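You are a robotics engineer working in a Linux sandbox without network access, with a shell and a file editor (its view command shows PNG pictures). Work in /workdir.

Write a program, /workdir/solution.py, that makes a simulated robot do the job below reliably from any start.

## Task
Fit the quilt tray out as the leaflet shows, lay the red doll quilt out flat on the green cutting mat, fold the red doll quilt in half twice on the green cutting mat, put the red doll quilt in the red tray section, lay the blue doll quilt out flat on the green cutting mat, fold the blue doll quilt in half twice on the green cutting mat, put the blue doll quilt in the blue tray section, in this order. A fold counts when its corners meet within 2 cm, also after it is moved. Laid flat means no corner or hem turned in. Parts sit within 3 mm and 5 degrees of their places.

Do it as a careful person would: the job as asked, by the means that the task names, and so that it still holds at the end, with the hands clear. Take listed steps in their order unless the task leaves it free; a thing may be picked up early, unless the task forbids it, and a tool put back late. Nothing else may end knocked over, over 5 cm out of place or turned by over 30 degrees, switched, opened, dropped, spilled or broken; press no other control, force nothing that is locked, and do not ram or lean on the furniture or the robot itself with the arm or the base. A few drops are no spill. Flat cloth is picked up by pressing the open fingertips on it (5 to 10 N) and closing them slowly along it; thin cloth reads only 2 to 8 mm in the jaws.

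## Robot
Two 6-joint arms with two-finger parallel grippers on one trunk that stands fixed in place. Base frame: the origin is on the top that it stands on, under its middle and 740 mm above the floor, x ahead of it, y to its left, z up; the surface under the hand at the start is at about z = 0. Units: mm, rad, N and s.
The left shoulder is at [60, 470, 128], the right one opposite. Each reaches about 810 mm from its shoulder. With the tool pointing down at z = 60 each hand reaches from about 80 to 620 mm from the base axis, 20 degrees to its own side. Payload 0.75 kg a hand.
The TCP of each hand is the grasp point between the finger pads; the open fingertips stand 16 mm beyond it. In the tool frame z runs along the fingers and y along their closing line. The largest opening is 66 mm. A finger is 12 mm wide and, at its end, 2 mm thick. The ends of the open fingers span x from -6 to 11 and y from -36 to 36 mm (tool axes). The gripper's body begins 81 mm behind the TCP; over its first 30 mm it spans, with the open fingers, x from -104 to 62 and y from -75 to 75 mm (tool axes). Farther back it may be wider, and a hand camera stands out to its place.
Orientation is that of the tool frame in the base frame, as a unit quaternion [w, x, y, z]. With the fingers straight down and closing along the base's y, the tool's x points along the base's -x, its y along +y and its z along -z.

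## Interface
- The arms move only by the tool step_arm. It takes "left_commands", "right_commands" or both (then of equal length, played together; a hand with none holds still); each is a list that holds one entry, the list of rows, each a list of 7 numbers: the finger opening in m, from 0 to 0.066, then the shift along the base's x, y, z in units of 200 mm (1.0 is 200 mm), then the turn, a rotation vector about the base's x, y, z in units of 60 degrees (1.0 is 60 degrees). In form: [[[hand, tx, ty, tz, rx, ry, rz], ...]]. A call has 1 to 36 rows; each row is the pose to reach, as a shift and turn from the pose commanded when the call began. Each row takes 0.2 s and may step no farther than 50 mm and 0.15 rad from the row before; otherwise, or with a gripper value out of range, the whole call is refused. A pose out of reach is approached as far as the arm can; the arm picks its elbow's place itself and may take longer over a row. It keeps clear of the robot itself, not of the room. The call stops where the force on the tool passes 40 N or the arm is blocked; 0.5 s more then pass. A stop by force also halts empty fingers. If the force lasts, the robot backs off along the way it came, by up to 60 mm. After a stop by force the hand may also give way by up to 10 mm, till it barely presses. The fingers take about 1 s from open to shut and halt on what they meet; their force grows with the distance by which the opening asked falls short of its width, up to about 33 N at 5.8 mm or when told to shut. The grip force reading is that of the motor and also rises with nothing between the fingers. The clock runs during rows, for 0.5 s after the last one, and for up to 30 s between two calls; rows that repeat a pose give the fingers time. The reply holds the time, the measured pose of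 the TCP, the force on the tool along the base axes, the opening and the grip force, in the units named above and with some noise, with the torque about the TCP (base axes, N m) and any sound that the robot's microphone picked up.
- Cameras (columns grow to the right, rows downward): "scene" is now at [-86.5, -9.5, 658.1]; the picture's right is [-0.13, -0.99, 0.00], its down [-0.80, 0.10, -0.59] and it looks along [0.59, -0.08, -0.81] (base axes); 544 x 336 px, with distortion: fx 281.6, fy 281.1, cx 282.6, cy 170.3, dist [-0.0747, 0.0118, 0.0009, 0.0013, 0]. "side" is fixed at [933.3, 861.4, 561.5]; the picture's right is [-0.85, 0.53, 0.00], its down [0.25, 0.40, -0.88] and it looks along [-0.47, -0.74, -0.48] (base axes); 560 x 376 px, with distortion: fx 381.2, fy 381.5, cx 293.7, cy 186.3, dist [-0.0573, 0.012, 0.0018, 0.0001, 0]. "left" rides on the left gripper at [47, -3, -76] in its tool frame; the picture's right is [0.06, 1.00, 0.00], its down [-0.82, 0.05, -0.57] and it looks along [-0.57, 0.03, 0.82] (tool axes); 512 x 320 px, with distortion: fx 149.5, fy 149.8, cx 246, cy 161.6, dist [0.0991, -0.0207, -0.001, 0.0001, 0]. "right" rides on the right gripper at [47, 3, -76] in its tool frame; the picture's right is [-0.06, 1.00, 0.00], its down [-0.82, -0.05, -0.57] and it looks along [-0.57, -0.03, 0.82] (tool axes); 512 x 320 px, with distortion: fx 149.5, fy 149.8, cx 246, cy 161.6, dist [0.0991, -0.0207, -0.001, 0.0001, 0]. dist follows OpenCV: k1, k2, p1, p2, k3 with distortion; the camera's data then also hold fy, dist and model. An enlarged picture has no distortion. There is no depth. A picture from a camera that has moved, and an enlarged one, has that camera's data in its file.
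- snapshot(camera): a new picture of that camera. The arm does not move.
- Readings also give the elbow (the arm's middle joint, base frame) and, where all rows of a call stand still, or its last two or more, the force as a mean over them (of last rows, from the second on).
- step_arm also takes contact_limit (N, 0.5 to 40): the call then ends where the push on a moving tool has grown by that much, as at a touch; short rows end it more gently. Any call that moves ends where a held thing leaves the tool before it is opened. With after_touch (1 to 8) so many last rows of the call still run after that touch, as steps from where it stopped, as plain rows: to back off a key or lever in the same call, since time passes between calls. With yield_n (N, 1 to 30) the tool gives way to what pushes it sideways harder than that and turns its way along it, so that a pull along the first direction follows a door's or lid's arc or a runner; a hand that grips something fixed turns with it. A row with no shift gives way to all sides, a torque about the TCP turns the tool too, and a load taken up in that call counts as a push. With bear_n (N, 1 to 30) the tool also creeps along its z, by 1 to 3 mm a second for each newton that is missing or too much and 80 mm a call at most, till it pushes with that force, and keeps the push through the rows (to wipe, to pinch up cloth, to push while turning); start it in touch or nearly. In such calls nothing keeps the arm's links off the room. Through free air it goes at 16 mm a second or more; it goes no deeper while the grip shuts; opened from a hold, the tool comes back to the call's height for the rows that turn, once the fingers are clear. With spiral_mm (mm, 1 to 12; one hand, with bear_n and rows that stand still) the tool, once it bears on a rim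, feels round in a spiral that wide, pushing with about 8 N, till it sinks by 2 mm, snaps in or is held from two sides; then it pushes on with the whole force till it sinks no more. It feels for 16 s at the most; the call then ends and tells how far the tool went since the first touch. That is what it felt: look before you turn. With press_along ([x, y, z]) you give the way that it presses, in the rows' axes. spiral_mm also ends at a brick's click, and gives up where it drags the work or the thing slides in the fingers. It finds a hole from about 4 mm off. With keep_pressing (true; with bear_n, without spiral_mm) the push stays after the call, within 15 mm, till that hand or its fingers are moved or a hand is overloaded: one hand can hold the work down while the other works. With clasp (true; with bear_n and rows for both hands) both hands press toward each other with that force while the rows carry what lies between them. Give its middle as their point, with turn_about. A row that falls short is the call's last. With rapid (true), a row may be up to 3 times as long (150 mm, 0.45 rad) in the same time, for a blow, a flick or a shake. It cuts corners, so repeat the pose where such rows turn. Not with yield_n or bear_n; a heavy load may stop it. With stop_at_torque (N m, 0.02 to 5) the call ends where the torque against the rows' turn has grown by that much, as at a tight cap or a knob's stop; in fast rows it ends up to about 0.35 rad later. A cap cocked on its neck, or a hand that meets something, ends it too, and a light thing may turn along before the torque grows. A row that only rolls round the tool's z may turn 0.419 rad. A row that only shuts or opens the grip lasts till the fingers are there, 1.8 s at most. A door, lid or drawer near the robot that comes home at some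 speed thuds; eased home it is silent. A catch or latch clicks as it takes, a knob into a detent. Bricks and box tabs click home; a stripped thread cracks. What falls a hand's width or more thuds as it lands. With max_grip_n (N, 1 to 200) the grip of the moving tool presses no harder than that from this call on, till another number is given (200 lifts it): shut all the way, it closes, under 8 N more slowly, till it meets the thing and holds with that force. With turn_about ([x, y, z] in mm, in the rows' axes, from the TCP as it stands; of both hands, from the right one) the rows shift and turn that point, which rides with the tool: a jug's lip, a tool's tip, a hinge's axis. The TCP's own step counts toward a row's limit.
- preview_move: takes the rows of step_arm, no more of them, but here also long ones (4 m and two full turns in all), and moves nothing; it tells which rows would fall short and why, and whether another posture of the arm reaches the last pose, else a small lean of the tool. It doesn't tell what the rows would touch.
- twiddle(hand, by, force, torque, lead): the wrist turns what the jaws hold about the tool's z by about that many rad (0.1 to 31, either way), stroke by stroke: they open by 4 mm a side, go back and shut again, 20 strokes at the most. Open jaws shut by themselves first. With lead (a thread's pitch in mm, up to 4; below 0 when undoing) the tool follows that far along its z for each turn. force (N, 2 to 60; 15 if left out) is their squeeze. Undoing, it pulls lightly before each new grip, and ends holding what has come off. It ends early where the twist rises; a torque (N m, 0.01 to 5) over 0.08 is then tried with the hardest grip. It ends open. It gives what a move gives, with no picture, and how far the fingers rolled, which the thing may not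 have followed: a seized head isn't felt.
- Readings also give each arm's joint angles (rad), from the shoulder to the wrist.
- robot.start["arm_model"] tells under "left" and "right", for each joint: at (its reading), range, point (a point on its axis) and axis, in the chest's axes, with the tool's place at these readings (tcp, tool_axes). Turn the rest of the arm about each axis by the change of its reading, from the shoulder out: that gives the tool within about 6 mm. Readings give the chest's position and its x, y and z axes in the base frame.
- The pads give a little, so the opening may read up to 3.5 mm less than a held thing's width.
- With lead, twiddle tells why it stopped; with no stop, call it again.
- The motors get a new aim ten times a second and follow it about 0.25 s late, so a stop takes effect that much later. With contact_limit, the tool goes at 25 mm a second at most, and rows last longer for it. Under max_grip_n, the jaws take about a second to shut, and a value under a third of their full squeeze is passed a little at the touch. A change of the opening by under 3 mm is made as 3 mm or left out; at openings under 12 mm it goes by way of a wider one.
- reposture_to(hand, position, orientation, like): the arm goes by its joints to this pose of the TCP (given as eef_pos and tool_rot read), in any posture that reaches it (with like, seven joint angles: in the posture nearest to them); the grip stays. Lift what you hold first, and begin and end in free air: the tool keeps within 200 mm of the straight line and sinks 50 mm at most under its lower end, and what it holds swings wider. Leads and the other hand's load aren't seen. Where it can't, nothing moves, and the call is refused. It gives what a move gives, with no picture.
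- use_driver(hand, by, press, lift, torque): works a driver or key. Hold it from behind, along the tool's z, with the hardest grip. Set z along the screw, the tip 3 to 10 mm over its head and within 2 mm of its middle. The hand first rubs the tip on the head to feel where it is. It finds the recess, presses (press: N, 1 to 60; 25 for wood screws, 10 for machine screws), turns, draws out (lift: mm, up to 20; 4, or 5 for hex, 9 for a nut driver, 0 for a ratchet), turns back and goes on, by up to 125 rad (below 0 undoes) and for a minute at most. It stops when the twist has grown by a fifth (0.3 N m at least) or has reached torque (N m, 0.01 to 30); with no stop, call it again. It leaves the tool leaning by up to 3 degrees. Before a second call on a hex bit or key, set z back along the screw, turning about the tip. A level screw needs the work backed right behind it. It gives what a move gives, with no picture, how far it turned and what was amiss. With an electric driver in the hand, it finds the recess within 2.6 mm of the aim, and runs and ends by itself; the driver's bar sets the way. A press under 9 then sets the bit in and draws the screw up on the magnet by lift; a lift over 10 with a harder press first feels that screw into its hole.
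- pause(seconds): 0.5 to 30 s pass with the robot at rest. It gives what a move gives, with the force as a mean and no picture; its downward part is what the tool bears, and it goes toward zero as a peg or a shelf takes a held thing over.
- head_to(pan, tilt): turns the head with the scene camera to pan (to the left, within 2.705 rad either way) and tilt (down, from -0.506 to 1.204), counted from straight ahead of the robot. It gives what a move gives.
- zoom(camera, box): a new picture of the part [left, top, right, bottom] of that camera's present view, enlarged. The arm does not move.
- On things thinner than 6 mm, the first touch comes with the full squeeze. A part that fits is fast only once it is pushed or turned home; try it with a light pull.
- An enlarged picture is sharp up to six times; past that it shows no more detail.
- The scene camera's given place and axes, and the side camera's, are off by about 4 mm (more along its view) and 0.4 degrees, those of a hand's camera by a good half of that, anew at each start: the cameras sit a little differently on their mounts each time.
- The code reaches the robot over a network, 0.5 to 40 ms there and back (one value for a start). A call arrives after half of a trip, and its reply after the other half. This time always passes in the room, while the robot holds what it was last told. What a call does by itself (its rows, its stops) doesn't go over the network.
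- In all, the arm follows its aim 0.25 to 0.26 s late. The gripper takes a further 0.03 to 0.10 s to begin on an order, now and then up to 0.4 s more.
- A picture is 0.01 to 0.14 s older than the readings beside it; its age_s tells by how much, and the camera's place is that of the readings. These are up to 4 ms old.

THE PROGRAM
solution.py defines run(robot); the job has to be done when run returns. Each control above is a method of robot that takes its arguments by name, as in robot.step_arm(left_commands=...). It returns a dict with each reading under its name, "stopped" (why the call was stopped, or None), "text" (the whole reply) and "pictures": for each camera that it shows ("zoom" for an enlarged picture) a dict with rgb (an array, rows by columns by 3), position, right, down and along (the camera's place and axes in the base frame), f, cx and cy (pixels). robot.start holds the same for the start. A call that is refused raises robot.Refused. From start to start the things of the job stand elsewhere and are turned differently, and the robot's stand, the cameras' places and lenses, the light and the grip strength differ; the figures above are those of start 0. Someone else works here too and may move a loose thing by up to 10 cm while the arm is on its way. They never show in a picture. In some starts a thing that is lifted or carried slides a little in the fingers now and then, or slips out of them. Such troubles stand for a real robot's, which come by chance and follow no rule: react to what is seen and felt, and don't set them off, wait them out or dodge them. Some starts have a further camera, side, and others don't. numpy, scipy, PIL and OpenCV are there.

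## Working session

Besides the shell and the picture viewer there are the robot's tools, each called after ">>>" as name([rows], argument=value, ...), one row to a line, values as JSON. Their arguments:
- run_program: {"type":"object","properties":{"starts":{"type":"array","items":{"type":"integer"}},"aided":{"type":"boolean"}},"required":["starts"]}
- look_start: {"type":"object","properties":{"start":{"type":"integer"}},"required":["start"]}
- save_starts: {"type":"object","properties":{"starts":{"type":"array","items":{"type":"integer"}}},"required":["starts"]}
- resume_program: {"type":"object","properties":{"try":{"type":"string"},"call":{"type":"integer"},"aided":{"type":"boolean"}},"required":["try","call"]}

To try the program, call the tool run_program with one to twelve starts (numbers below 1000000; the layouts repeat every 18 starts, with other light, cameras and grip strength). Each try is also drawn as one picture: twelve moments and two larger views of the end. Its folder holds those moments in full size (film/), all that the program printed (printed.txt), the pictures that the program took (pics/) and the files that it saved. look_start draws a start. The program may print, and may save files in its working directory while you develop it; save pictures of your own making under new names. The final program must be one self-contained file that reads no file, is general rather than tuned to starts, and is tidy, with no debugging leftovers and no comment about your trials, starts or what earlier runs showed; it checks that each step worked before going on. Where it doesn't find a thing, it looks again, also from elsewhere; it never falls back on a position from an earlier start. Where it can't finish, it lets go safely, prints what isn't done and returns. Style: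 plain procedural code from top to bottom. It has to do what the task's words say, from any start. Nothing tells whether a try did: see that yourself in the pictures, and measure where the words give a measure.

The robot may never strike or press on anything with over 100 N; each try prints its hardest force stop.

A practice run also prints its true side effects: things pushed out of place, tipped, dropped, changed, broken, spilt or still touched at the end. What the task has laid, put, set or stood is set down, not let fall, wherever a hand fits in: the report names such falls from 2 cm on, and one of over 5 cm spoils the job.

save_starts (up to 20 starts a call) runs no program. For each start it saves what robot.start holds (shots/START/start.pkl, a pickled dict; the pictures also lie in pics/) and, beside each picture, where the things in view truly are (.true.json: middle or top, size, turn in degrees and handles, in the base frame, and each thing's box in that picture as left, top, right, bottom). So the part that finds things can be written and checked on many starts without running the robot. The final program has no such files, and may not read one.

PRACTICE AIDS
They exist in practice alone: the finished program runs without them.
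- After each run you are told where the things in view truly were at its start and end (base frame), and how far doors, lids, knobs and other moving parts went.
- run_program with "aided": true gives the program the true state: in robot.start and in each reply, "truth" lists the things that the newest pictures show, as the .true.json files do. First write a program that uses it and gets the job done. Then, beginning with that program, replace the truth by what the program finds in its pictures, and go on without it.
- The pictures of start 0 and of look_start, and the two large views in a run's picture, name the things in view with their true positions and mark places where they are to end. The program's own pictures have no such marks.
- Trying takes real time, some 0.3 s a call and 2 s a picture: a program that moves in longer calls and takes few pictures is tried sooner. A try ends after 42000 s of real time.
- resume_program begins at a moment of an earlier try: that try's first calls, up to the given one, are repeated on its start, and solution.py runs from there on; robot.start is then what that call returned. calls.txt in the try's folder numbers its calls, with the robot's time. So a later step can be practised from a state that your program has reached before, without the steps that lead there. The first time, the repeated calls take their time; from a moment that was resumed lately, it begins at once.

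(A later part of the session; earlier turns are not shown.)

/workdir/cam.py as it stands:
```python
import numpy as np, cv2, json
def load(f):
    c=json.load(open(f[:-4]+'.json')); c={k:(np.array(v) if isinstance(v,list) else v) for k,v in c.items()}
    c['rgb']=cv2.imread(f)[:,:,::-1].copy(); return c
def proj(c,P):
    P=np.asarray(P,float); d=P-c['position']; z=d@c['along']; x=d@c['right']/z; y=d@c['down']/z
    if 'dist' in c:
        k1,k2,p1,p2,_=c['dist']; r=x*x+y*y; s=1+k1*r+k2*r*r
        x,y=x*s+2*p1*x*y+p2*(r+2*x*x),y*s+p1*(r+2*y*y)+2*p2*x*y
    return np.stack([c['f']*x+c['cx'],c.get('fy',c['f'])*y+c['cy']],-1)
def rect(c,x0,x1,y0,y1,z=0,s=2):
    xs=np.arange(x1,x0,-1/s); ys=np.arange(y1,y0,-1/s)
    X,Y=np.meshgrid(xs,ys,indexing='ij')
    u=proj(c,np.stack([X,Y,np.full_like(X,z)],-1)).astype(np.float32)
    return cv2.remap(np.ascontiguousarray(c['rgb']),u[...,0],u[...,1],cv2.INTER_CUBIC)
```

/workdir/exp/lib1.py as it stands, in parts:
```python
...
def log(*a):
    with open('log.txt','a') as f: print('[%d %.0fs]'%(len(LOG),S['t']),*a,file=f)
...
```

View /workdir/tmp/m.png

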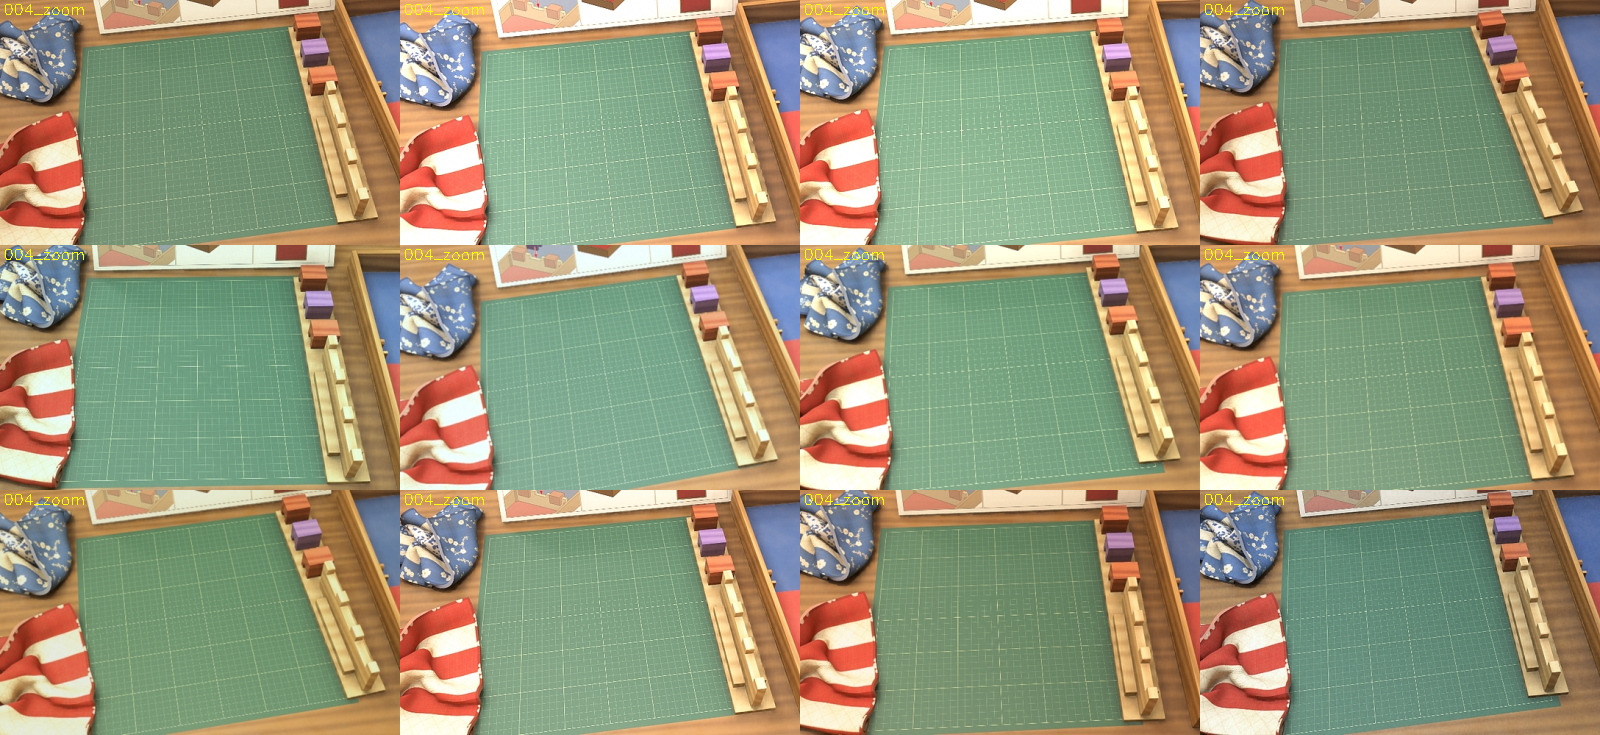

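```bash
cd /workdir && ls && cat exp/lib1.py && cat matfit.py
```

```text
cam.py
cols.py
dims.py
exp
fric.py
fric2.py
fric3.py
kin.py
matfit.py
mont.py
pics
runs
shots
solution.py
start0
tips.py
tmp
import numpy as np, time, pickle, cv2
from scipy.spatial.transform import Rotation as Rot
np.set_printoptions(precision=1,suppress=True,linewidth=200)
S={}
LOG=[]
LINES=[]
SH={'left':np.array([60,470,128.]),'right':np.array([60,-470,128.])}
def log(*a):
    with open('log.txt','a') as f: print('[%d %.0fs]'%(len(LOG),S['t']),*a,file=f)
def call(name,**kw):
    t=time.time()
    r=getattr(S['robot'],name)(**kw)
    for k,v in r.items():
        if k not in('pictures',): S[k]=v
    LOG.append(dict(name=name,kw=kw,wall=time.time()-t,cmd=dict(S['cmd']),r={k:(v if k!='pictures' else {c:{a:b for a,b in p.items() if a!='rgb'} for c,p in v.items()}) for k,v in r.items()}))
    return r
def init(robot):
    S['robot']=robot
    S.update({k:v for k,v in robot.start.items()})
    S['open']={h:(66. if S[h+'_finger_gap']>60 else 0.) for h in SH}
    S['cmd']={h:pose(h) for h in SH}
    S['w0']=time.time()
    S['id']=S['pictures']['scene']['f'] if 'scene' in S['pictures'] else 0
def save():
    pickle.dump(LOG,open('log.pkl','wb')); print('wall',time.time()-S['w0'],time.ctime(S['w0']))
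def pose(h):
    q=S[h+'_tool_rot']
    return np.array(S[h+'_eef_pos'],float),Rot.from_quat([q[1],q[2],q[3],q[0]]).as_matrix()
DOWN=np.diag([-1.,1,-1])
def orient(yaw,tilt=0,tdir=None):
    if tdir is None: tdir=yaw
    a=np.radians(tdir)
    ax=np.array([np.sin(a),-np.cos(a),0])
    return Rot.from_rotvec(ax*np.radians(tilt)).as_matrix()@Rot.from_euler('z',yaw,degrees=True).as_matrix()@DOWN
def az(h,p):
    return np.degrees(np.arctan2(p[1]-SH[h][1],p[0]-SH[h][0]))
def reach(h,p,yaw=None,mint=0,lim=575):
    a=az(h,p)
    for t in range(mint,91,1):
        R=orient(a if yaw is None else yaw,t,a)
        if np.linalg.norm(np.array(p)-200*R[:,2]-SH[h])<lim: break
    return np.array(p,float),R
def path(tg,step=40,rstep=0.13,hold=0,opens=None,**kw):
    # tg: hand -> list of (p,R)
    K=max(len(v) for v in tg.values())
    rows={h:[] for h in tg}
    cur={h:S['cmd'][h] for h in tg}
    for k in range(K):
        d={};N=1
        for h,v in tg.items():
            p,R=v[min(k,len(v)-1)]
            p0,R0=cur[h]
            p=p0 if p is None else np.array(p,float); R=R0 if R is None else R
            d[h]=(p-p0,Rot.from_matrix(R@R0.T).as_rotvec())
            N=max(N,int(np.ceil(np.linalg.norm(d[h][0])/step)),int(np.ceil(np.linalg.norm(d[h][1])/rstep)))
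        for h in tg:
            p0,R0=cur[h]
            rows[h]+=[(p0+d[h][0]*(i+1)/N,Rot.from_rotvec(d[h][1]*(i+1)/N).as_matrix()@R0) for i in range(N)]
            cur[h]=rows[h][-1]
    for h in tg: rows[h]+=[cur[h]]*hold
    n=len(rows[h])
    for i in range(0,n,36):
        cm={}
        for h in tg:
            p0,R0=S['cmd'][h]
            cm[h+'_commands']=[[[float(x) for x in [(S['open'][h] if opens is None else opens[min(i+j,len(opens)-1)])/1000,*((p-p0)/200),*(Rot.from_matrix(R@R0.T).as_rotvec()/np.radians(60))]] for j,(p,R) in enumerate(rows[h][i:i+36])]]
            S['cmd'][h]=rows[h][i:i+36][-1]
        r=call('step_arm',**cm,**kw)
        if r['stopped']:
            for h in tg: S['cmd'][h]=(pose(h)[0],S['cmd'][h][1])
            break
    for h in tg:
        if opens is not None: S['open'][h]=opens[-1]
        p0,R0=pose(h);p,R=cur[h]
        log(h,'wall=%.1f'%LOG[-1]['wall'],'at',p0,'err',p0-p,np.degrees(Rot.from_matrix(R0@R.T).as_rotvec()),'F',S[h+'_wrist_force'],'gap',S[h+'_finger_gap'],S[h+'_gripper_force'],(r['stopped'] or '')[:100])
    return r
def move(tg,**kw): return path({h:[v] for h,v in tg.items()},**kw)
def rel(dd,**kw):
    return move({h:(S['cmd'][h][0]+np.array(d,float),None) for h,d in dd.items()},**kw)
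def grip(hs,o,hold=1,**kw):
    for h in hs: S['open'][h]=o
    return rel({h:(0,0,0) for h in hs},hold=hold,**kw)
def snap(c):
    return call('snapshot',camera=c)['pictures'][c]
def zoom(c,box):
    return call('zoom',camera=c,box=[int(b) for b in box])['pictures']['zoom']
def proj(c,P):
    P=np.asarray(P,float); d=P-c['position']; z=d@c['along']; x=d@c['right']/z; y=d@c['down']/z
    if 'dist' in c:
        k1,k2,p1,p2,_=c['dist']; r=x*x+y*y; s=1+k1*r+k2*r*r
        x,y=x*s+2*p1*x*y+p2*(r+2*x*x),y*s+p1*(r+2*y*y)+2*p2*x*y
    return np.stack([c['f']*x+c['cx'],c.get('fy',c['f'])*y+c['cy']],-1)
def truth(name):
    return [t for t in S['truth'] if t['name']==name]
def look(name,cams=('scene',),r=190):
    out=None
    for cn in cams:
        c=snap(cn)
        q=truth(name)
        if not q: continue
        q=q[0]; out=q
        if cn in('scene','side'):
            m=np.array(q['centre']); u=proj(c,m); s=r*c['f']/((m-c['position'])@c['along'])
            H,W=c['rgb'].shape[:2]
            zoom(cn,[max(0,u[0]-s),max(0,u[1]-s),min(W,u[0]+s),min(H,u[1]+s)])
    if out:
        C=np.array(out['own_corners']); log(name,'corners',C.tolist(),'sides',np.linalg.norm(C-np.roll(C,-1,0),axis=1),'open',out['lies_open'],'top',out['top_z'],{k:v for k,v in out.items() if k not in('name','centre','corners','own_corners','lies_open','top_z','box')})
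        return C
from cam import *
import pickle,glob,sys
from scipy.spatial.transform import Rotation as Rot
from scipy import ndimage as ndi
np.set_printoptions(precision=2,suppress=True,linewidth=200)
def rays(c,uv):
    uv=np.asarray(uv,float).reshape(-1,2)
    K=np.array([[c['f'],0,c['cx']],[0,c.get('fy',c['f']),c['cy']],[0,0,1.]])
    d=np.array(c.get('dist',np.zeros(5)),float)
    n=cv2.undistortPointsIter(uv[:,None],K,d,None,None,(3,30,1e-6))[:,0]
    return n[:,:1]*c['right']+n[:,1:]*c['down']+c['along']
def moved(c,x):
    R=Rot.from_rotvec(x[3:]).as_matrix(); d=dict(c)
    for k in('right','down','along'): d[k]=R@c[k]
    d['position']=c['position']+x[:3]; return d
def green(rgb):
    h=cv2.cvtColor(cv2.GaussianBlur(rgb,(0,0),1.5),cv2.COLOR_RGB2HSV)
    return (h[...,0]>38)&(h[...,0]<92)&(h[...,1]>25)&(h[...,2]>50)
def ridges(c):
    m=ndi.binary_erosion(ndi.binary_closing(green(c['rgb']),iterations=2),iterations=4)
    g=np.log(c['rgb'][...,:2].mean(2)+10.)
    s=1.3
    xx=ndi.gaussian_filter(g,s,order=(0,2));yy=ndi.gaussian_filter(g,s,order=(2,0));xy=ndi.gaussian_filter(g,s,order=(1,1))
    gx=ndi.gaussian_filter(g,s,order=(0,1));gy=ndi.gaussian_filter(g,s,order=(1,0))
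    lam=(xx+yy)/2-np.hypot((xx-yy)/2,xy); th=0.5*np.arctan2(-2*xy,yy-xx); nx,ny=np.cos(th),np.sin(th)
    t=-(gx*nx+gy*ny)/np.minimum(lam,-1e-9)
    ok=m&(abs(t)<0.55)&(lam<0)
    ok&=lam<np.percentile(lam[ok],18)
    v,u=np.nonzero(ok)
    return np.c_[u+(t*nx)[ok],v+(t*ny)[ok]],np.c_[nx[ok],ny[ok]]
def fitmat(c,mat):
    uv,n=ridges(c)
    D=rays(c,uv); D2=rays(c,uv+np.c_[-n[:,1],n[:,0]]); 
    def hit(D,x):
        E=Rot.from_rotvec(x[3:]).apply(D); p=c['position']+x[:3]
        return (p+E*(-p[2]/E[:,2:]))[:,:2]-mat[:2]
    best=None
    T=hit(D2,np.zeros(6))-hit(D,np.zeros(6)); ax=(abs(T[:,0])>abs(T[:,1])).astype(int); I=np.arange(len(D))
    Dn=rays(c,uv+n); sc=np.abs((hit(Dn,np.zeros(6))-hit(D,np.zeros(6)))[I,ax]).clip(0.3)
    w0=np.array([8,8,8,.06,.06,.06])
    for r0 in [(0,0,0),(.05,0,0),(-.05,0,0),(0,.05,0),(0,-.05,0)]:
        x=np.r_[0,0,0,r0]
        for s in (12,8,8,5,5,3,3,2,1,1,.6,.6):
            q=hit(D,x)[I,ax]; r=(q-np.clip(np.round(q/60),-3,3)*60)/sc
            J=np.stack([(hit(D,x+np.eye(6)[k]*1e-4)[I,ax]-q)/sc/1e-4 for k in range(6)],1)
            w=1/(1+(r/s)**2)**2/s**2*0.1
            x=x-np.linalg.solve(J.T@(J*w[:,None])+np.diag(1/w0**2),J.T@(w*r)+x/w0**2)
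        score=np.mean(abs(r)<0.8)
        if best is None or score>best[0]+0.02: best=(score,x,np.sqrt(np.diag(np.linalg.inv(J.T@(J*w[:,None])+np.diag(1/w0**2)))))
    return best
def pics(run):
    L=pickle.load(open(run+'/log.pkl','rb'))
    F=sorted(glob.glob(run+'/pics/*.png')); F=[f for f in F if '/000_' not in f]
    out=[];k=0;state={}
    for e in L:
        state.update({a:b for a,b in e['r'].items() if a!='pictures'})
        if e['name'] in('snapshot','zoom'):
            out.append((F[k],e['kw']['camera'],e['name'],dict(state),e)); k+=1
    return out
if __name__=='__main__':
    allr={}
    for run in sorted(glob.glob('runs/005_*')):
        P=pics(run); mat=np.array([t for t in P[0][3]['truth'] if 'mat' in t['name']][0]['top'])
        res=[]
        for f,cn,kind,st,e in P[:33]:
            if cn=='scene' and not f.endswith('004_zoom.png'): continue
            c=load(f); sc,x,sd=fitmat(c,mat)
            r=dict(f=f,cam=cn,x=x,sd=sd,sc=sc,c={k:v for k,v in c.items() if k!='rgb'},st=st,cmd=e['cmd'])
            res.append(r)
            if run.endswith('start0') or run.endswith('start2'):
                if cn=='scene': print(cn,sc,x[:3],np.degrees(x[3:])); continue
                p=np.array(st[cn+'_eef_pos']); tp=c['position']+x[:3]+Rot.from_rotvec(x[3:]).apply(p-c['position'])
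                print(cn,'%.2f'%sc,'tcp err',tp-p,'rot',np.degrees(x[3:]),'q',np.array(st[cn+'_joint angles'])[[0,1,3,4,5,6]],'sd',sd[:3].max().round(2))
        allr[run]=res
    pickle.dump(allr,open('tmp/cal.pkl','wb'))
```

```bash
cd /workdir && cat dims.py && cat fric3.py && cat kin.py && cat tips.py && cat cam.py mont.py
```

```text
from matfit import *
from fric3 import jac,SH
import sys
def G(h,p,R):
    J,e,w=jac(h,p,R); d=p-SH[h]
    return np.hstack([J*.03,np.block([[R*3,np.zeros((3,3))],[np.zeros((3,3)),R*.005]]),np.block([[np.eye(3)*3,np.cross(np.eye(3),d).T*.01],[np.zeros((3,3)),np.eye(3)*.01]])])
def tool(st,h):
    q=st[h+'_tool_rot']; return np.array(st[h+'_eef_pos']),Rot.from_quat(q[1:]+q[:1]).as_matrix()
def calib(run,h):
    A=pickle.load(open('tmp/cal.pkl','rb'))[run]; X=[];Y=[]
    for r in A:
        if r['cam']!=h: continue
        p,R=tool(r['st'],h); x=r['x'];c=r['c']['position']; y=np.r_[c+x[:3]+Rot.from_rotvec(x[3:]).apply(p-c)-p,x[3:]]
        w=np.r_[1/(0.3+r['sd'][:3]),1/(0.001+r['sd'][3:])]; X.append(G(h,p,R)*w[:,None]);Y.append(y*w)
    X=np.vstack(X);Y=np.hstack(Y); return np.linalg.solve(X.T@X+np.eye(18),X.T@Y)
def fix(c,st,h,th):
    p,R=tool(st,h); y=G(h,p,R)@th; d=c['position']-p
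    return moved(c,np.r_[y[:3]+Rot.from_rotvec(y[3:]).apply(d)-d,y[3:]])
def view(c,o,yaw,x0,x1,y0,y1,z,s):
    X,Y=np.meshgrid(np.arange(x1,x0,-1/s),np.arange(y1,y0,-1/s),indexing='ij'); a=np.radians(yaw)
    u=proj(c,np.stack([o[0]+X*np.cos(a)-Y*np.sin(a),o[1]+X*np.sin(a)+Y*np.cos(a),np.full_like(X,z)],-1)).astype(np.float32)
    im=cv2.remap(np.ascontiguousarray(c['rgb'][:,:,::-1]),u[...,0],u[...,1],cv2.INTER_CUBIC)
    for x in range(int(np.ceil(x0/10))*10,x1,10): cv2.line(im,(0,int((x1-x)*s)),(12,int((x1-x)*s)),(255,255,0)); cv2.putText(im,str(x),(14,int((x1-x)*s)+4),0,.35,(255,255,0))
    for y in range(int(np.ceil(y0/10))*10,y1,10): cv2.line(im,(int((y1-y)*s),0),(int((y1-y)*s),12),(255,255,0)); cv2.putText(im,str(y),(int((y1-y)*s)-8,22),0,.35,(255,255,0))
    return im
if __name__=='__main__':
    th=calib('runs/005_start0','right'); C={}
    for f,cn,kind,st,e in pics('runs/006_start0'):
        if cn=='right': C[int(f.split('/')[-1][:3])]=fix(load(f),st,'right',th)
    a=view(C[24],(379,-368),3,-20,20,75,115,50,10); b=view(C[27],(379,-368),3,-20,20,75,115,50,10); b2=view(C[24],(379,-368),3,-20,20,75,115,6,10)
    d=view(C[17],(480,-195),0,-20,20,-40,0,8,10)
    e=view(C[3],(290,-195),0,-30,110,-20,20,64,10); e=cv2.rotate(e,cv2.ROTATE_90_CLOCKWISE)
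    c=load('runs/005_start0/pics/006_zoom.png'); r=pickle.load(open('tmp/cal.pkl','rb'))['runs/005_start0'][0]
    f=view(moved(c,r['x']),(290,-195),0,-110,110,-20,20,64,7); f=cv2.rotate(f,cv2.ROTATE_90_CLOCKWISE)
    pad=lambda i:np.pad(i,((0,0),(0,1600-i.shape[1]),(0,0)))
    cv2.imwrite('tmp/m.png',np.vstack([np.hstack([a,b,b2,d]),pad(e),pad(f)]))
import pickle,glob,numpy as np
from scipy.spatial.transform import Rotation as Rot
np.set_printoptions(precision=2,suppress=True,linewidth=200)
SH={'left':np.array([60,470,128.]),'right':np.array([60,-470,128.])}
def unit(v): return v/np.linalg.norm(v)
def jac(h,p,R):
    s=SH[h]; w=p-200*R[:,2]; d=w-s; L=min(np.linalg.norm(d),600); side=unit(np.cross([0,0,1.],d))
    a=(L*L+305.9**2-300**2)/(2*L); e=s+unit(d)*a+np.cross(unit(d),side)*np.sqrt(305.9**2-a*a)
    fore=unit(w-e)
    axes=np.array([[0,0,1.],side,side,fore,unit(np.cross(fore,R[:,2])),R[:,2]]); pts=np.array([s,s,e,w,w,p])
    return np.vstack([np.cross(axes,p-pts).T,axes.T]),e,w
if __name__=='__main__':
  rows={j:[] for j in range(6)}
  runs=sorted(glob.glob('runs/005_*'))
  for ri,run in enumerate(runs):
    L=pickle.load(open(run+'/log.pkl','rb'))
    for hi,h in enumerate(SH):
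        cur=L[0]['cmd'][h]; sl=np.zeros(6); n=0
        for e in L[:68]:
            if e['name']!='step_arm' or h+'_commands' not in e['kw']: continue
            p0,R0=cur; prev=cur
            for r in e['kw'][h+'_commands'][0]:
                p=p0+np.array(r[1:4])*200; R=Rot.from_rotvec(np.array(r[4:])*np.pi/3).as_matrix()@R0
                J,el,w=jac(h,p,R); dq=np.linalg.solve(J,np.r_[p-prev[0],Rot.from_matrix(R@prev[1].T).as_rotvec()]); sl=np.clip(sl+dq/np.array([5,15,15,10,6,5])*1000,-1,1); prev=(p,R)
            cur=prev; st=e['r']; pm=np.array(st[h+'_eef_pos']); q=st[h+'_tool_rot']; Rm=Rot.from_quat(q[1:]+q[:1]).as_matrix()
            lag=np.linalg.solve(J,np.r_[p-pm,Rot.from_matrix(R@Rm.T).as_rotvec()])*1000
            rs=np.linalg.norm((w-SH[h])[:2])/500; re=np.linalg.norm((w-el)[:2])/300; rt=np.linalg.norm((p-w)[:2])/200
            if abs(lag).max()>80: continue
            for j in range(6):
                g=[rs,rs,re,rt,rt,rt][j]
                rows[j].append((lag[j],sl[j],g,abs(dq[j])/0.2,ri*2+hi))
  for j in range(6):
    A=np.array(rows[j]); y,s,g,v,k=A.T
    X=np.c_[g,s,s*g,s*np.minimum(v,.3),np.eye(int(k.max())+1)[k.astype(int)]]
    c=np.linalg.lstsq(X,y,rcond=None)[0]; print(j,'g,s,sg,sv',c[:4],'bias',c[4:].mean().round(1),c[4:].std().round(1),'res',(y-X@c).std().round(1),'raw',y.std().round(1), 'per-run delta',np.array([np.polyfit(s[k==i],y[k==i],1)[0] for i in range(24)]).round(0))
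import pickle,numpy as np
from scipy.spatial.transform import Rotation as Rot
np.set_printoptions(precision=2,suppress=True,linewidth=200)
M=pickle.load(open('shots/0/start.pkl','rb'))['arm_model']
def fk(h,q):
    m=M[h]; R=np.eye(3); t=np.array([0,0,128.]); pts=[];axs=[]
    for i in (0,1,3,4,5,6):
        a=np.array(m['axis'][i]);p=np.array(m['point'][i]); a=a/np.linalg.norm(a)
        pts.append(R@p+t);axs.append(R@a)
        Ri=Rot.from_rotvec(a*(q[i]-m['at'][i])).as_matrix()
        t=t+R@(p-Ri@p); R=R@Ri
    return R@np.array(m['tcp'])+t,R@np.array(m['tool_axes']).T,np.array(pts),np.array(axs)
if __name__=='__main__':
    A=pickle.load(open('tmp/cal.pkl','rb'))
    for model in ('joint','joint+tool','joint+tool+sag','joint+tool+base','joint+tool+back','joint+tool+sag+back','joint+tool+sag+base+back'):
      tot=[]
      for run,res in A.items():
        for h in('left','right'):
            rs=[r for r in res if r['cam']==h]
            X=[];Y=[];W=[]
            for r in rs:
                st=r['st'];q=st[h+'_joint angles'];p,R,pts,axs=fk(h,q); p=np.array(st[h+'_eef_pos'])
                x=r['x'];c=r['c']['position']
                e=c+x[:3]+Rot.from_rotvec(x[3:]).apply(p-c)-p
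                y=np.r_[e,x[3:]]
                J=np.vstack([np.cross(axs,p-pts).T,axs.T])
                cols=[J*0.03]
                if 'tool' in model: cols.append(np.block([[R*4,np.zeros((3,3))],[np.zeros((3,3)),R*0.03]]))
                if 'base' in model:
                    d=p-pts[1]; cols.append(np.block([[np.eye(3)*3,np.cross(np.eye(3),d).T*.01],[np.zeros((3,3)),np.eye(3)*.01]]))
                if 'sag' in model:
                    com=p-100*R[:,2]; tq=np.cross(com-pts,[0,0,-1.]); tq=(tq*axs).sum(1); cols.append(J*tq*0.02/300)
                if 'back' in model:
                    F=np.r_[st[h+'_wrist_force'],np.array(st[h+'_torque'])*1000]; tau=J.T@F; cols.append(J*np.tanh(tau/np.array([1500,1500,1000,100,100,30]))*.005)
                X.append(np.hstack(cols));Y.append(y);W.append(np.r_[np.ones(3)/(0.3+r['sd'][:3]),np.ones(3)/(0.001+r['sd'][3:])])
            X=np.array(X);Y=np.array(Y);W=np.array(W);n=X.shape[2]
            def sol(I):
                a=(X[I]*W[I][...,None]).reshape(-1,n);b=(Y[I]*W[I]).ravel(); return np.linalg.solve(a.T@a+np.eye(n),a.T@b)
            E=np.array([Y[i]-X[i]@sol(np.arange(len(X))!=i) for i in range(len(X))]); tot.append(E)
            th=sol(np.ones(len(X),bool))
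            if model=='joint+tool': print(run[-7:],h,np.degrees(th[:6]*.03),th[6:9]*4,np.degrees(th[9:12]*.03),'loo',E[:,:3].std(0),np.degrees(E[:,3:].std(0)), min(r['sc'] for r in rs).round(2))
      E=np.vstack(tot); print(model,'median',np.median(abs(E),0)*[1,1,1,57,57,57],'p90',np.percentile(abs(E),90,0)*[1,1,1,57,57,57])
from dims import *
res=[];ims=[]
for run in sorted(glob.glob('runs/005_*')):
    P=[p for p in pics(run) if p[2]=='zoom' and p[1]=='right']
    f,cn,kind,st,e=P[1]; c=load(f); p,R=tool(st,'right')
    g=cv2.GaussianBlur(c['rgb'].max(2),(0,0),1); m=g<70
    lab,n=ndi.label(m); out=[]
    for side,col in((0,0),(1,-1)):
        k=lab[-3,col]; cnt=max(cv2.findContours((lab==k).astype(np.uint8),cv2.RETR_EXTERNAL,cv2.CHAIN_APPROX_NONE)[0],key=len)[:,0].astype(float)
        sg=1 if side==0 else -1
        out.append([cnt[np.argmax(cnt@np.array(d))] for d in ((sg*.6,-.8),(sg,0.1))])
    out=np.array(out); D=rays(c,out.reshape(-1,2))@R; o=(c['position']-p)@R; gap=st['right_finger_gap']
    r=[]
    for a,b in((0,2),(1,3)):
        # equal tool z
        da=D[a]/D[a,2];db=D[b]/D[b,2]; t=gap/(db[1]-da[1]); r.append(np.r_[o+t*(da+db)/2,t*(da-db)[0]])
    res.append(np.r_[r[0],r[1]]); print(run,res[-1])
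    im=c['rgb'][:,:,::-1].copy()
    for u in out.reshape(-1,2): cv2.circle(im,(int(u[0]),int(u[1])),3,(0,255,255))
    ims.append(im)
print(np.median(res,0),np.std(res,0))
from mont import mont
P=pics('runs/006_start0')
mont('tmp/m.png',ims[:4]+[P[-2][0],P[-1][0]],3,512,320)
import numpy as np, cv2, json
def load(f):
    c=json.load(open(f[:-4]+'.json')); c={k:(np.array(v) if isinstance(v,list) else v) for k,v in c.items()}
    c['rgb']=cv2.imread(f)[:,:,::-1].copy(); return c
def proj(c,P):
    P=np.asarray(P,float); d=P-c['position']; z=d@c['along']; x=d@c['right']/z; y=d@c['down']/z
    if 'dist' in c:
        k1,k2,p1,p2,_=c['dist']; r=x*x+y*y; s=1+k1*r+k2*r*r
        x,y=x*s+2*p1*x*y+p2*(r+2*x*x),y*s+p1*(r+2*y*y)+2*p2*x*y
    return np.stack([c['f']*x+c['cx'],c.get('fy',c['f'])*y+c['cy']],-1)
def rect(c,x0,x1,y0,y1,z=0,s=2):
    xs=np.arange(x1,x0,-1/s); ys=np.arange(y1,y0,-1/s)
    X,Y=np.meshgrid(xs,ys,indexing='ij')
    u=proj(c,np.stack([X,Y,np.full_like(X,z)],-1)).astype(np.float32)
    return cv2.remap(np.ascontiguousarray(c['rgb']),u[...,0],u[...,1],cv2.INTER_CUBIC)
import cv2,sys,numpy as np
def mont(out,files,cols=3,w=544,h=336,label=True):
    ims=[]
    for f in files:
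        im=cv2.imread(f) if isinstance(f,str) else f
        s=min(w/im.shape[1],h/im.shape[0])
        im=cv2.resize(im,None,fx=s,fy=s,interpolation=cv2.INTER_AREA if s<1 else cv2.INTER_CUBIC)
        c=np.zeros((h,w,3),np.uint8); c[:min(h,im.shape[0]),:min(w,im.shape[1])]=im[:h,:w]
        if label and isinstance(f,str): cv2.putText(c,f.split('/')[-1][:-4],(3,14),0,0.5,(0,255,255),1)
        ims.append(c)
    while len(ims)%cols: ims.append(np.zeros((h,w,3),np.uint8))
    cv2.imwrite(out,np.vstack([np.hstack(ims[i:i+cols]) for i in range(0,len(ims),cols)]))
if __name__=='__main__':
    cols=int(sys.argv[1]); w=int(sys.argv[2]); h=int(sys.argv[3])
    mont('tmp/m.png',sys.argv[4:],cols,w,h)
```

View /workdir/start0/pics/000_scene.png

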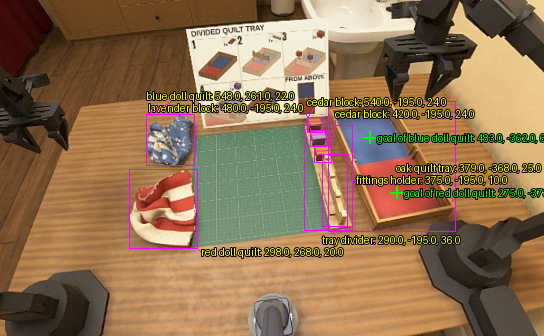

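```bash
cd /workdir && ls runs/004_start0/pics | tr '\n' ' '; echo; ls runs/004_start1/pics | tr '\n' ' '; cat exp/e2.py; python3 mont.py 4 480 300 $(ls runs/004_start0/pics/*zoom.png | head -8) $(ls runs/004_start1/pics/*zoom.png | head -8)
```

```text
000_left.json 000_left.png 000_right.json 000_right.png 000_scene.json 000_scene.png 000_side.json 000_side.png 002_scene.json 002_scene.png 003_zoom.json 003_zoom.png 007_left.json 007_left.png 010_left.json 010_left.png 012_scene.json 012_scene.png 013_zoom.json 013_zoom.png 014_side.json 014_side.png 015_zoom.json 015_zoom.png 016_left.json 016_left.png 019_scene.json 019_scene.png 020_zoom.json 020_zoom.png 021_side.json 021_side.png 022_zoom.json 022_zoom.png 023_left.json 023_left.png 025_right.json 025_right.png 030_scene.json 030_scene.png 031_zoom.json 031_zoom.png 032_side.json 032_side.png 033_zoom.json 033_zoom.png 034_left.json 034_left.png 037_scene.json 037_scene.png 038_zoom.json 038_zoom.png 039_side.json 039_side.png 040_zoom.json 040_zoom.png 
000_left.json 000_left.png 000_right.json 000_right.png 000_scene.json 000_scene.png 000_side.json 000_side.png 002_scene.json 002_scene.png 003_zoom.json 003_zoom.png 007_left.json 007_left.png 010_left.json 010_left.png 012_scene.json 012_scene.png 013_zoom.json 013_zoom.png 014_side.json 014_side.png 015_zoom.json 015_zoom.png 016_left.json 016_left.png 019_scene.json 019_scene.png 020_zoom.json 020_zoom.png 021_side.json 021_side.png 022_zoom.json 022_zoom.png 023_left.json 023_left.png 025_right.json 025_right.png 030_scene.json 030_scene.png 031_zoom.json 031_zoom.png 032_side.json 032_side.png 033_zoom.json 033_zoom.png 034_left.json 034_left.png 037_scene.json 037_scene.png 038_zoom.json 038_zoom.png 039_side.json 039_side.png 040_zoom.json 040_zoom.png def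 pinch(h,p,yaw,op=50,press=8):
    S['open'][h]=op
    _,R=reach(h,[p[0],p[1],20],yaw)
    move({h:([p[0],p[1],130],R)})
    move({h:([p[0],p[1],45],R)})
    move({h:([p[0],p[1],18-press],R)},step=10)
    snap(h)
    rel({h:(0,0,0)},hold=7,opens=list(np.linspace(op,0,7)))
    snap(h)
def run(robot):
    init(robot)
    name='red doll quilt' if S['id']<285 else 'blue doll quilt'
    move({'right':([300,-400,250],None)})
    C=look(name)
    h='left'
    if name[0]=='r':
        pinch(h,C[2]+[-15,12,0],-50)
    else:
        pinch(h,C[2]+[-18,0,0],-20)
    rel({h:(0,0,100)},step=25)
    look(name,('scene','side','left'))
    move({h:reach(h,[400,200,300],mint=30)})
    move({h:reach(h,[330,0,430],mint=60)})
    look(name,('scene','side','left'),260)
    move({'right':reach('right',[230,-170,200],mint=60)})
    snap('right')
    move({'right':([300,-400,250],DOWN)})
    path({h:[reach(h,[330,-60,400],mint=50),reach(h,[330,0,250],mint=30),reach(h,[330,110,120],mint=0),reach(h,[330,200,30],mint=0)]},step=25)
    look(name,('scene','side','left'),260)
    grip([h],66)
    path({h:[([330,200,150],None),([300,420,200],DOWN)]})
    look(name,('scene','side'),260)
    save()
```

View /workdir/tmp/m.png

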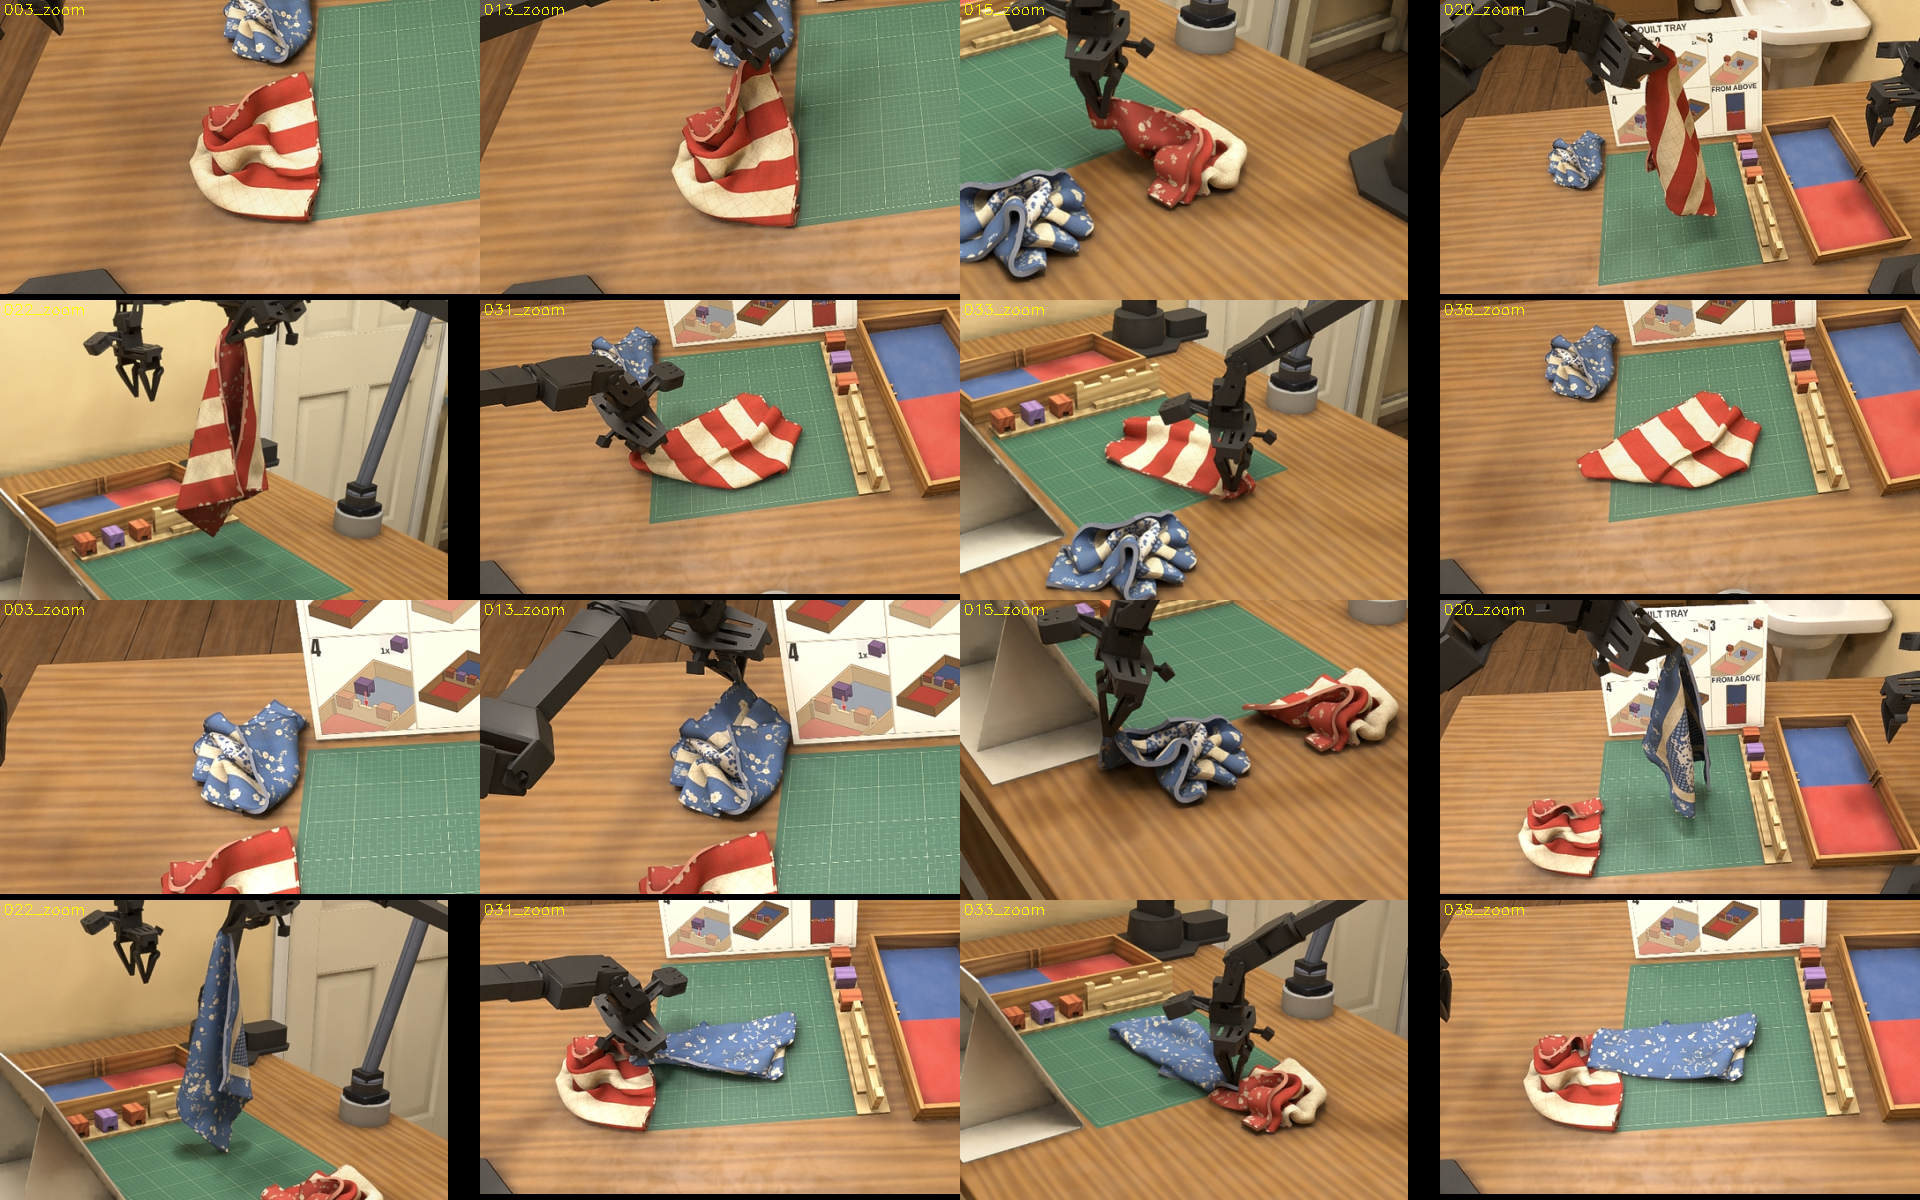

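```bash
cd /workdir && cat exp/e4.py; python3 - <<'E'
import pickle
L=pickle.load(open('runs/006_start0/log.pkl','rb'))
t0=0
for i,e in enumerate(L):
    if 'bear_n' in e['kw'] or 'contact_limit' in e['kw']:
        print(i,{k:(v if 'commands' not in k else len(v[0])) for k,v in e['kw'].items()},'dt',e['r']['t']-t0); print(e['r']['text'][:700]); print()
    t0=e['r'].get('t',t0)
print([t for t in L[0]['r']['truth'] if 'leaf' in t['name'] or 'mat' in t['name']])
E
python3 -c "
import pickle
s=pickle.load(open('/workdir/shots/0/start.pkl','rb')); print(s.keys()); print({k:v for k,v in s['pictures']['left'].items() if k!='rgb'}); print(s['arm_model']['left']['range'])"
```

```text
def run(robot):
    init(robot)
    snap('scene'); mat=np.array(truth('green cutting mat')[0]['top'])
    tr=np.array(truth('oak quilt tray')[0]['centre']); dv=np.array(truth('tray divider')[0]['centre'])
    h='right'
    for p,yaw in ((dv+[0,0,110],0),(dv+[0,-70,60],60),(dv+[0,-70,60],90),(dv+[160,-50,60],90),(dv+[190,0,70],90),(dv+[190,0,70],0),(tr+[0,70,80],0),(tr+[0,60,70],90)):
        move({h:reach(h,p,yaw)})
        zoom(h,[60,0,440,235])
        zoom(h,[170,60,330,160])
    move({h:(tr+[0,0,80],orient(90))})
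    for ax in (2,0,1):
        for d in [-2]*8+[2]*14+[-1]*14:
            v=np.zeros(3);v[ax]=d*(1 if ax==2 else 0.7)
            rel({h:v},hold=0)
    grip([h],0); zoom(h,[200,100,300,162])
    grip([h],20); zoom(h,[200,100,300,162])
    save()
[{'name': 'green cutting mat', 'top': [380.0, 0.0, 0.0], 'size': [380.0, 380.0], 'yaw': -90.0}]
dict_keys(['stopped', 'text', 't', 'left_eef_pos', 'left_tool_rot', 'left_wrist_force', 'left_torque', 'left_finger_gap', 'left_gripper_force', 'left_joint angles', 'left_elbow', 'right_eef_pos', 'right_tool_rot', 'right_wrist_force', 'right_torque', 'right_finger_gap', 'right_gripper_force', 'right_joint angles', 'right_elbow', 'chest position', 'chest axes', 'head pan, tilt', 'pictures', 'arm_model'])
{'position': array([348. , 466.9, 278.8]), 'right': array([-0.0601,  0.9982,  0.0023]), 'down': array([0.8245, 0.0483, 0.5637]), 'along': array([ 0.5626,  0.0357, -0.8259]), 'f': 149.5, 'cx': 246.0, 'cy': 161.6, 'fy': 149.8, 'dist': array([ 0.0991, -0.0207, -0.001 ,  0.0001,  0.    ]), 'model': 'radial', 'age_s': 0.041}
[[-3.05433, 3.05433], [-1.81514, 1.22173], [0.0, 0.0], [0.03491, 3.10669], [-3.05433, 3.05433], [-1.8326, 2.19911], [-3.05433, 3.05433]]
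```

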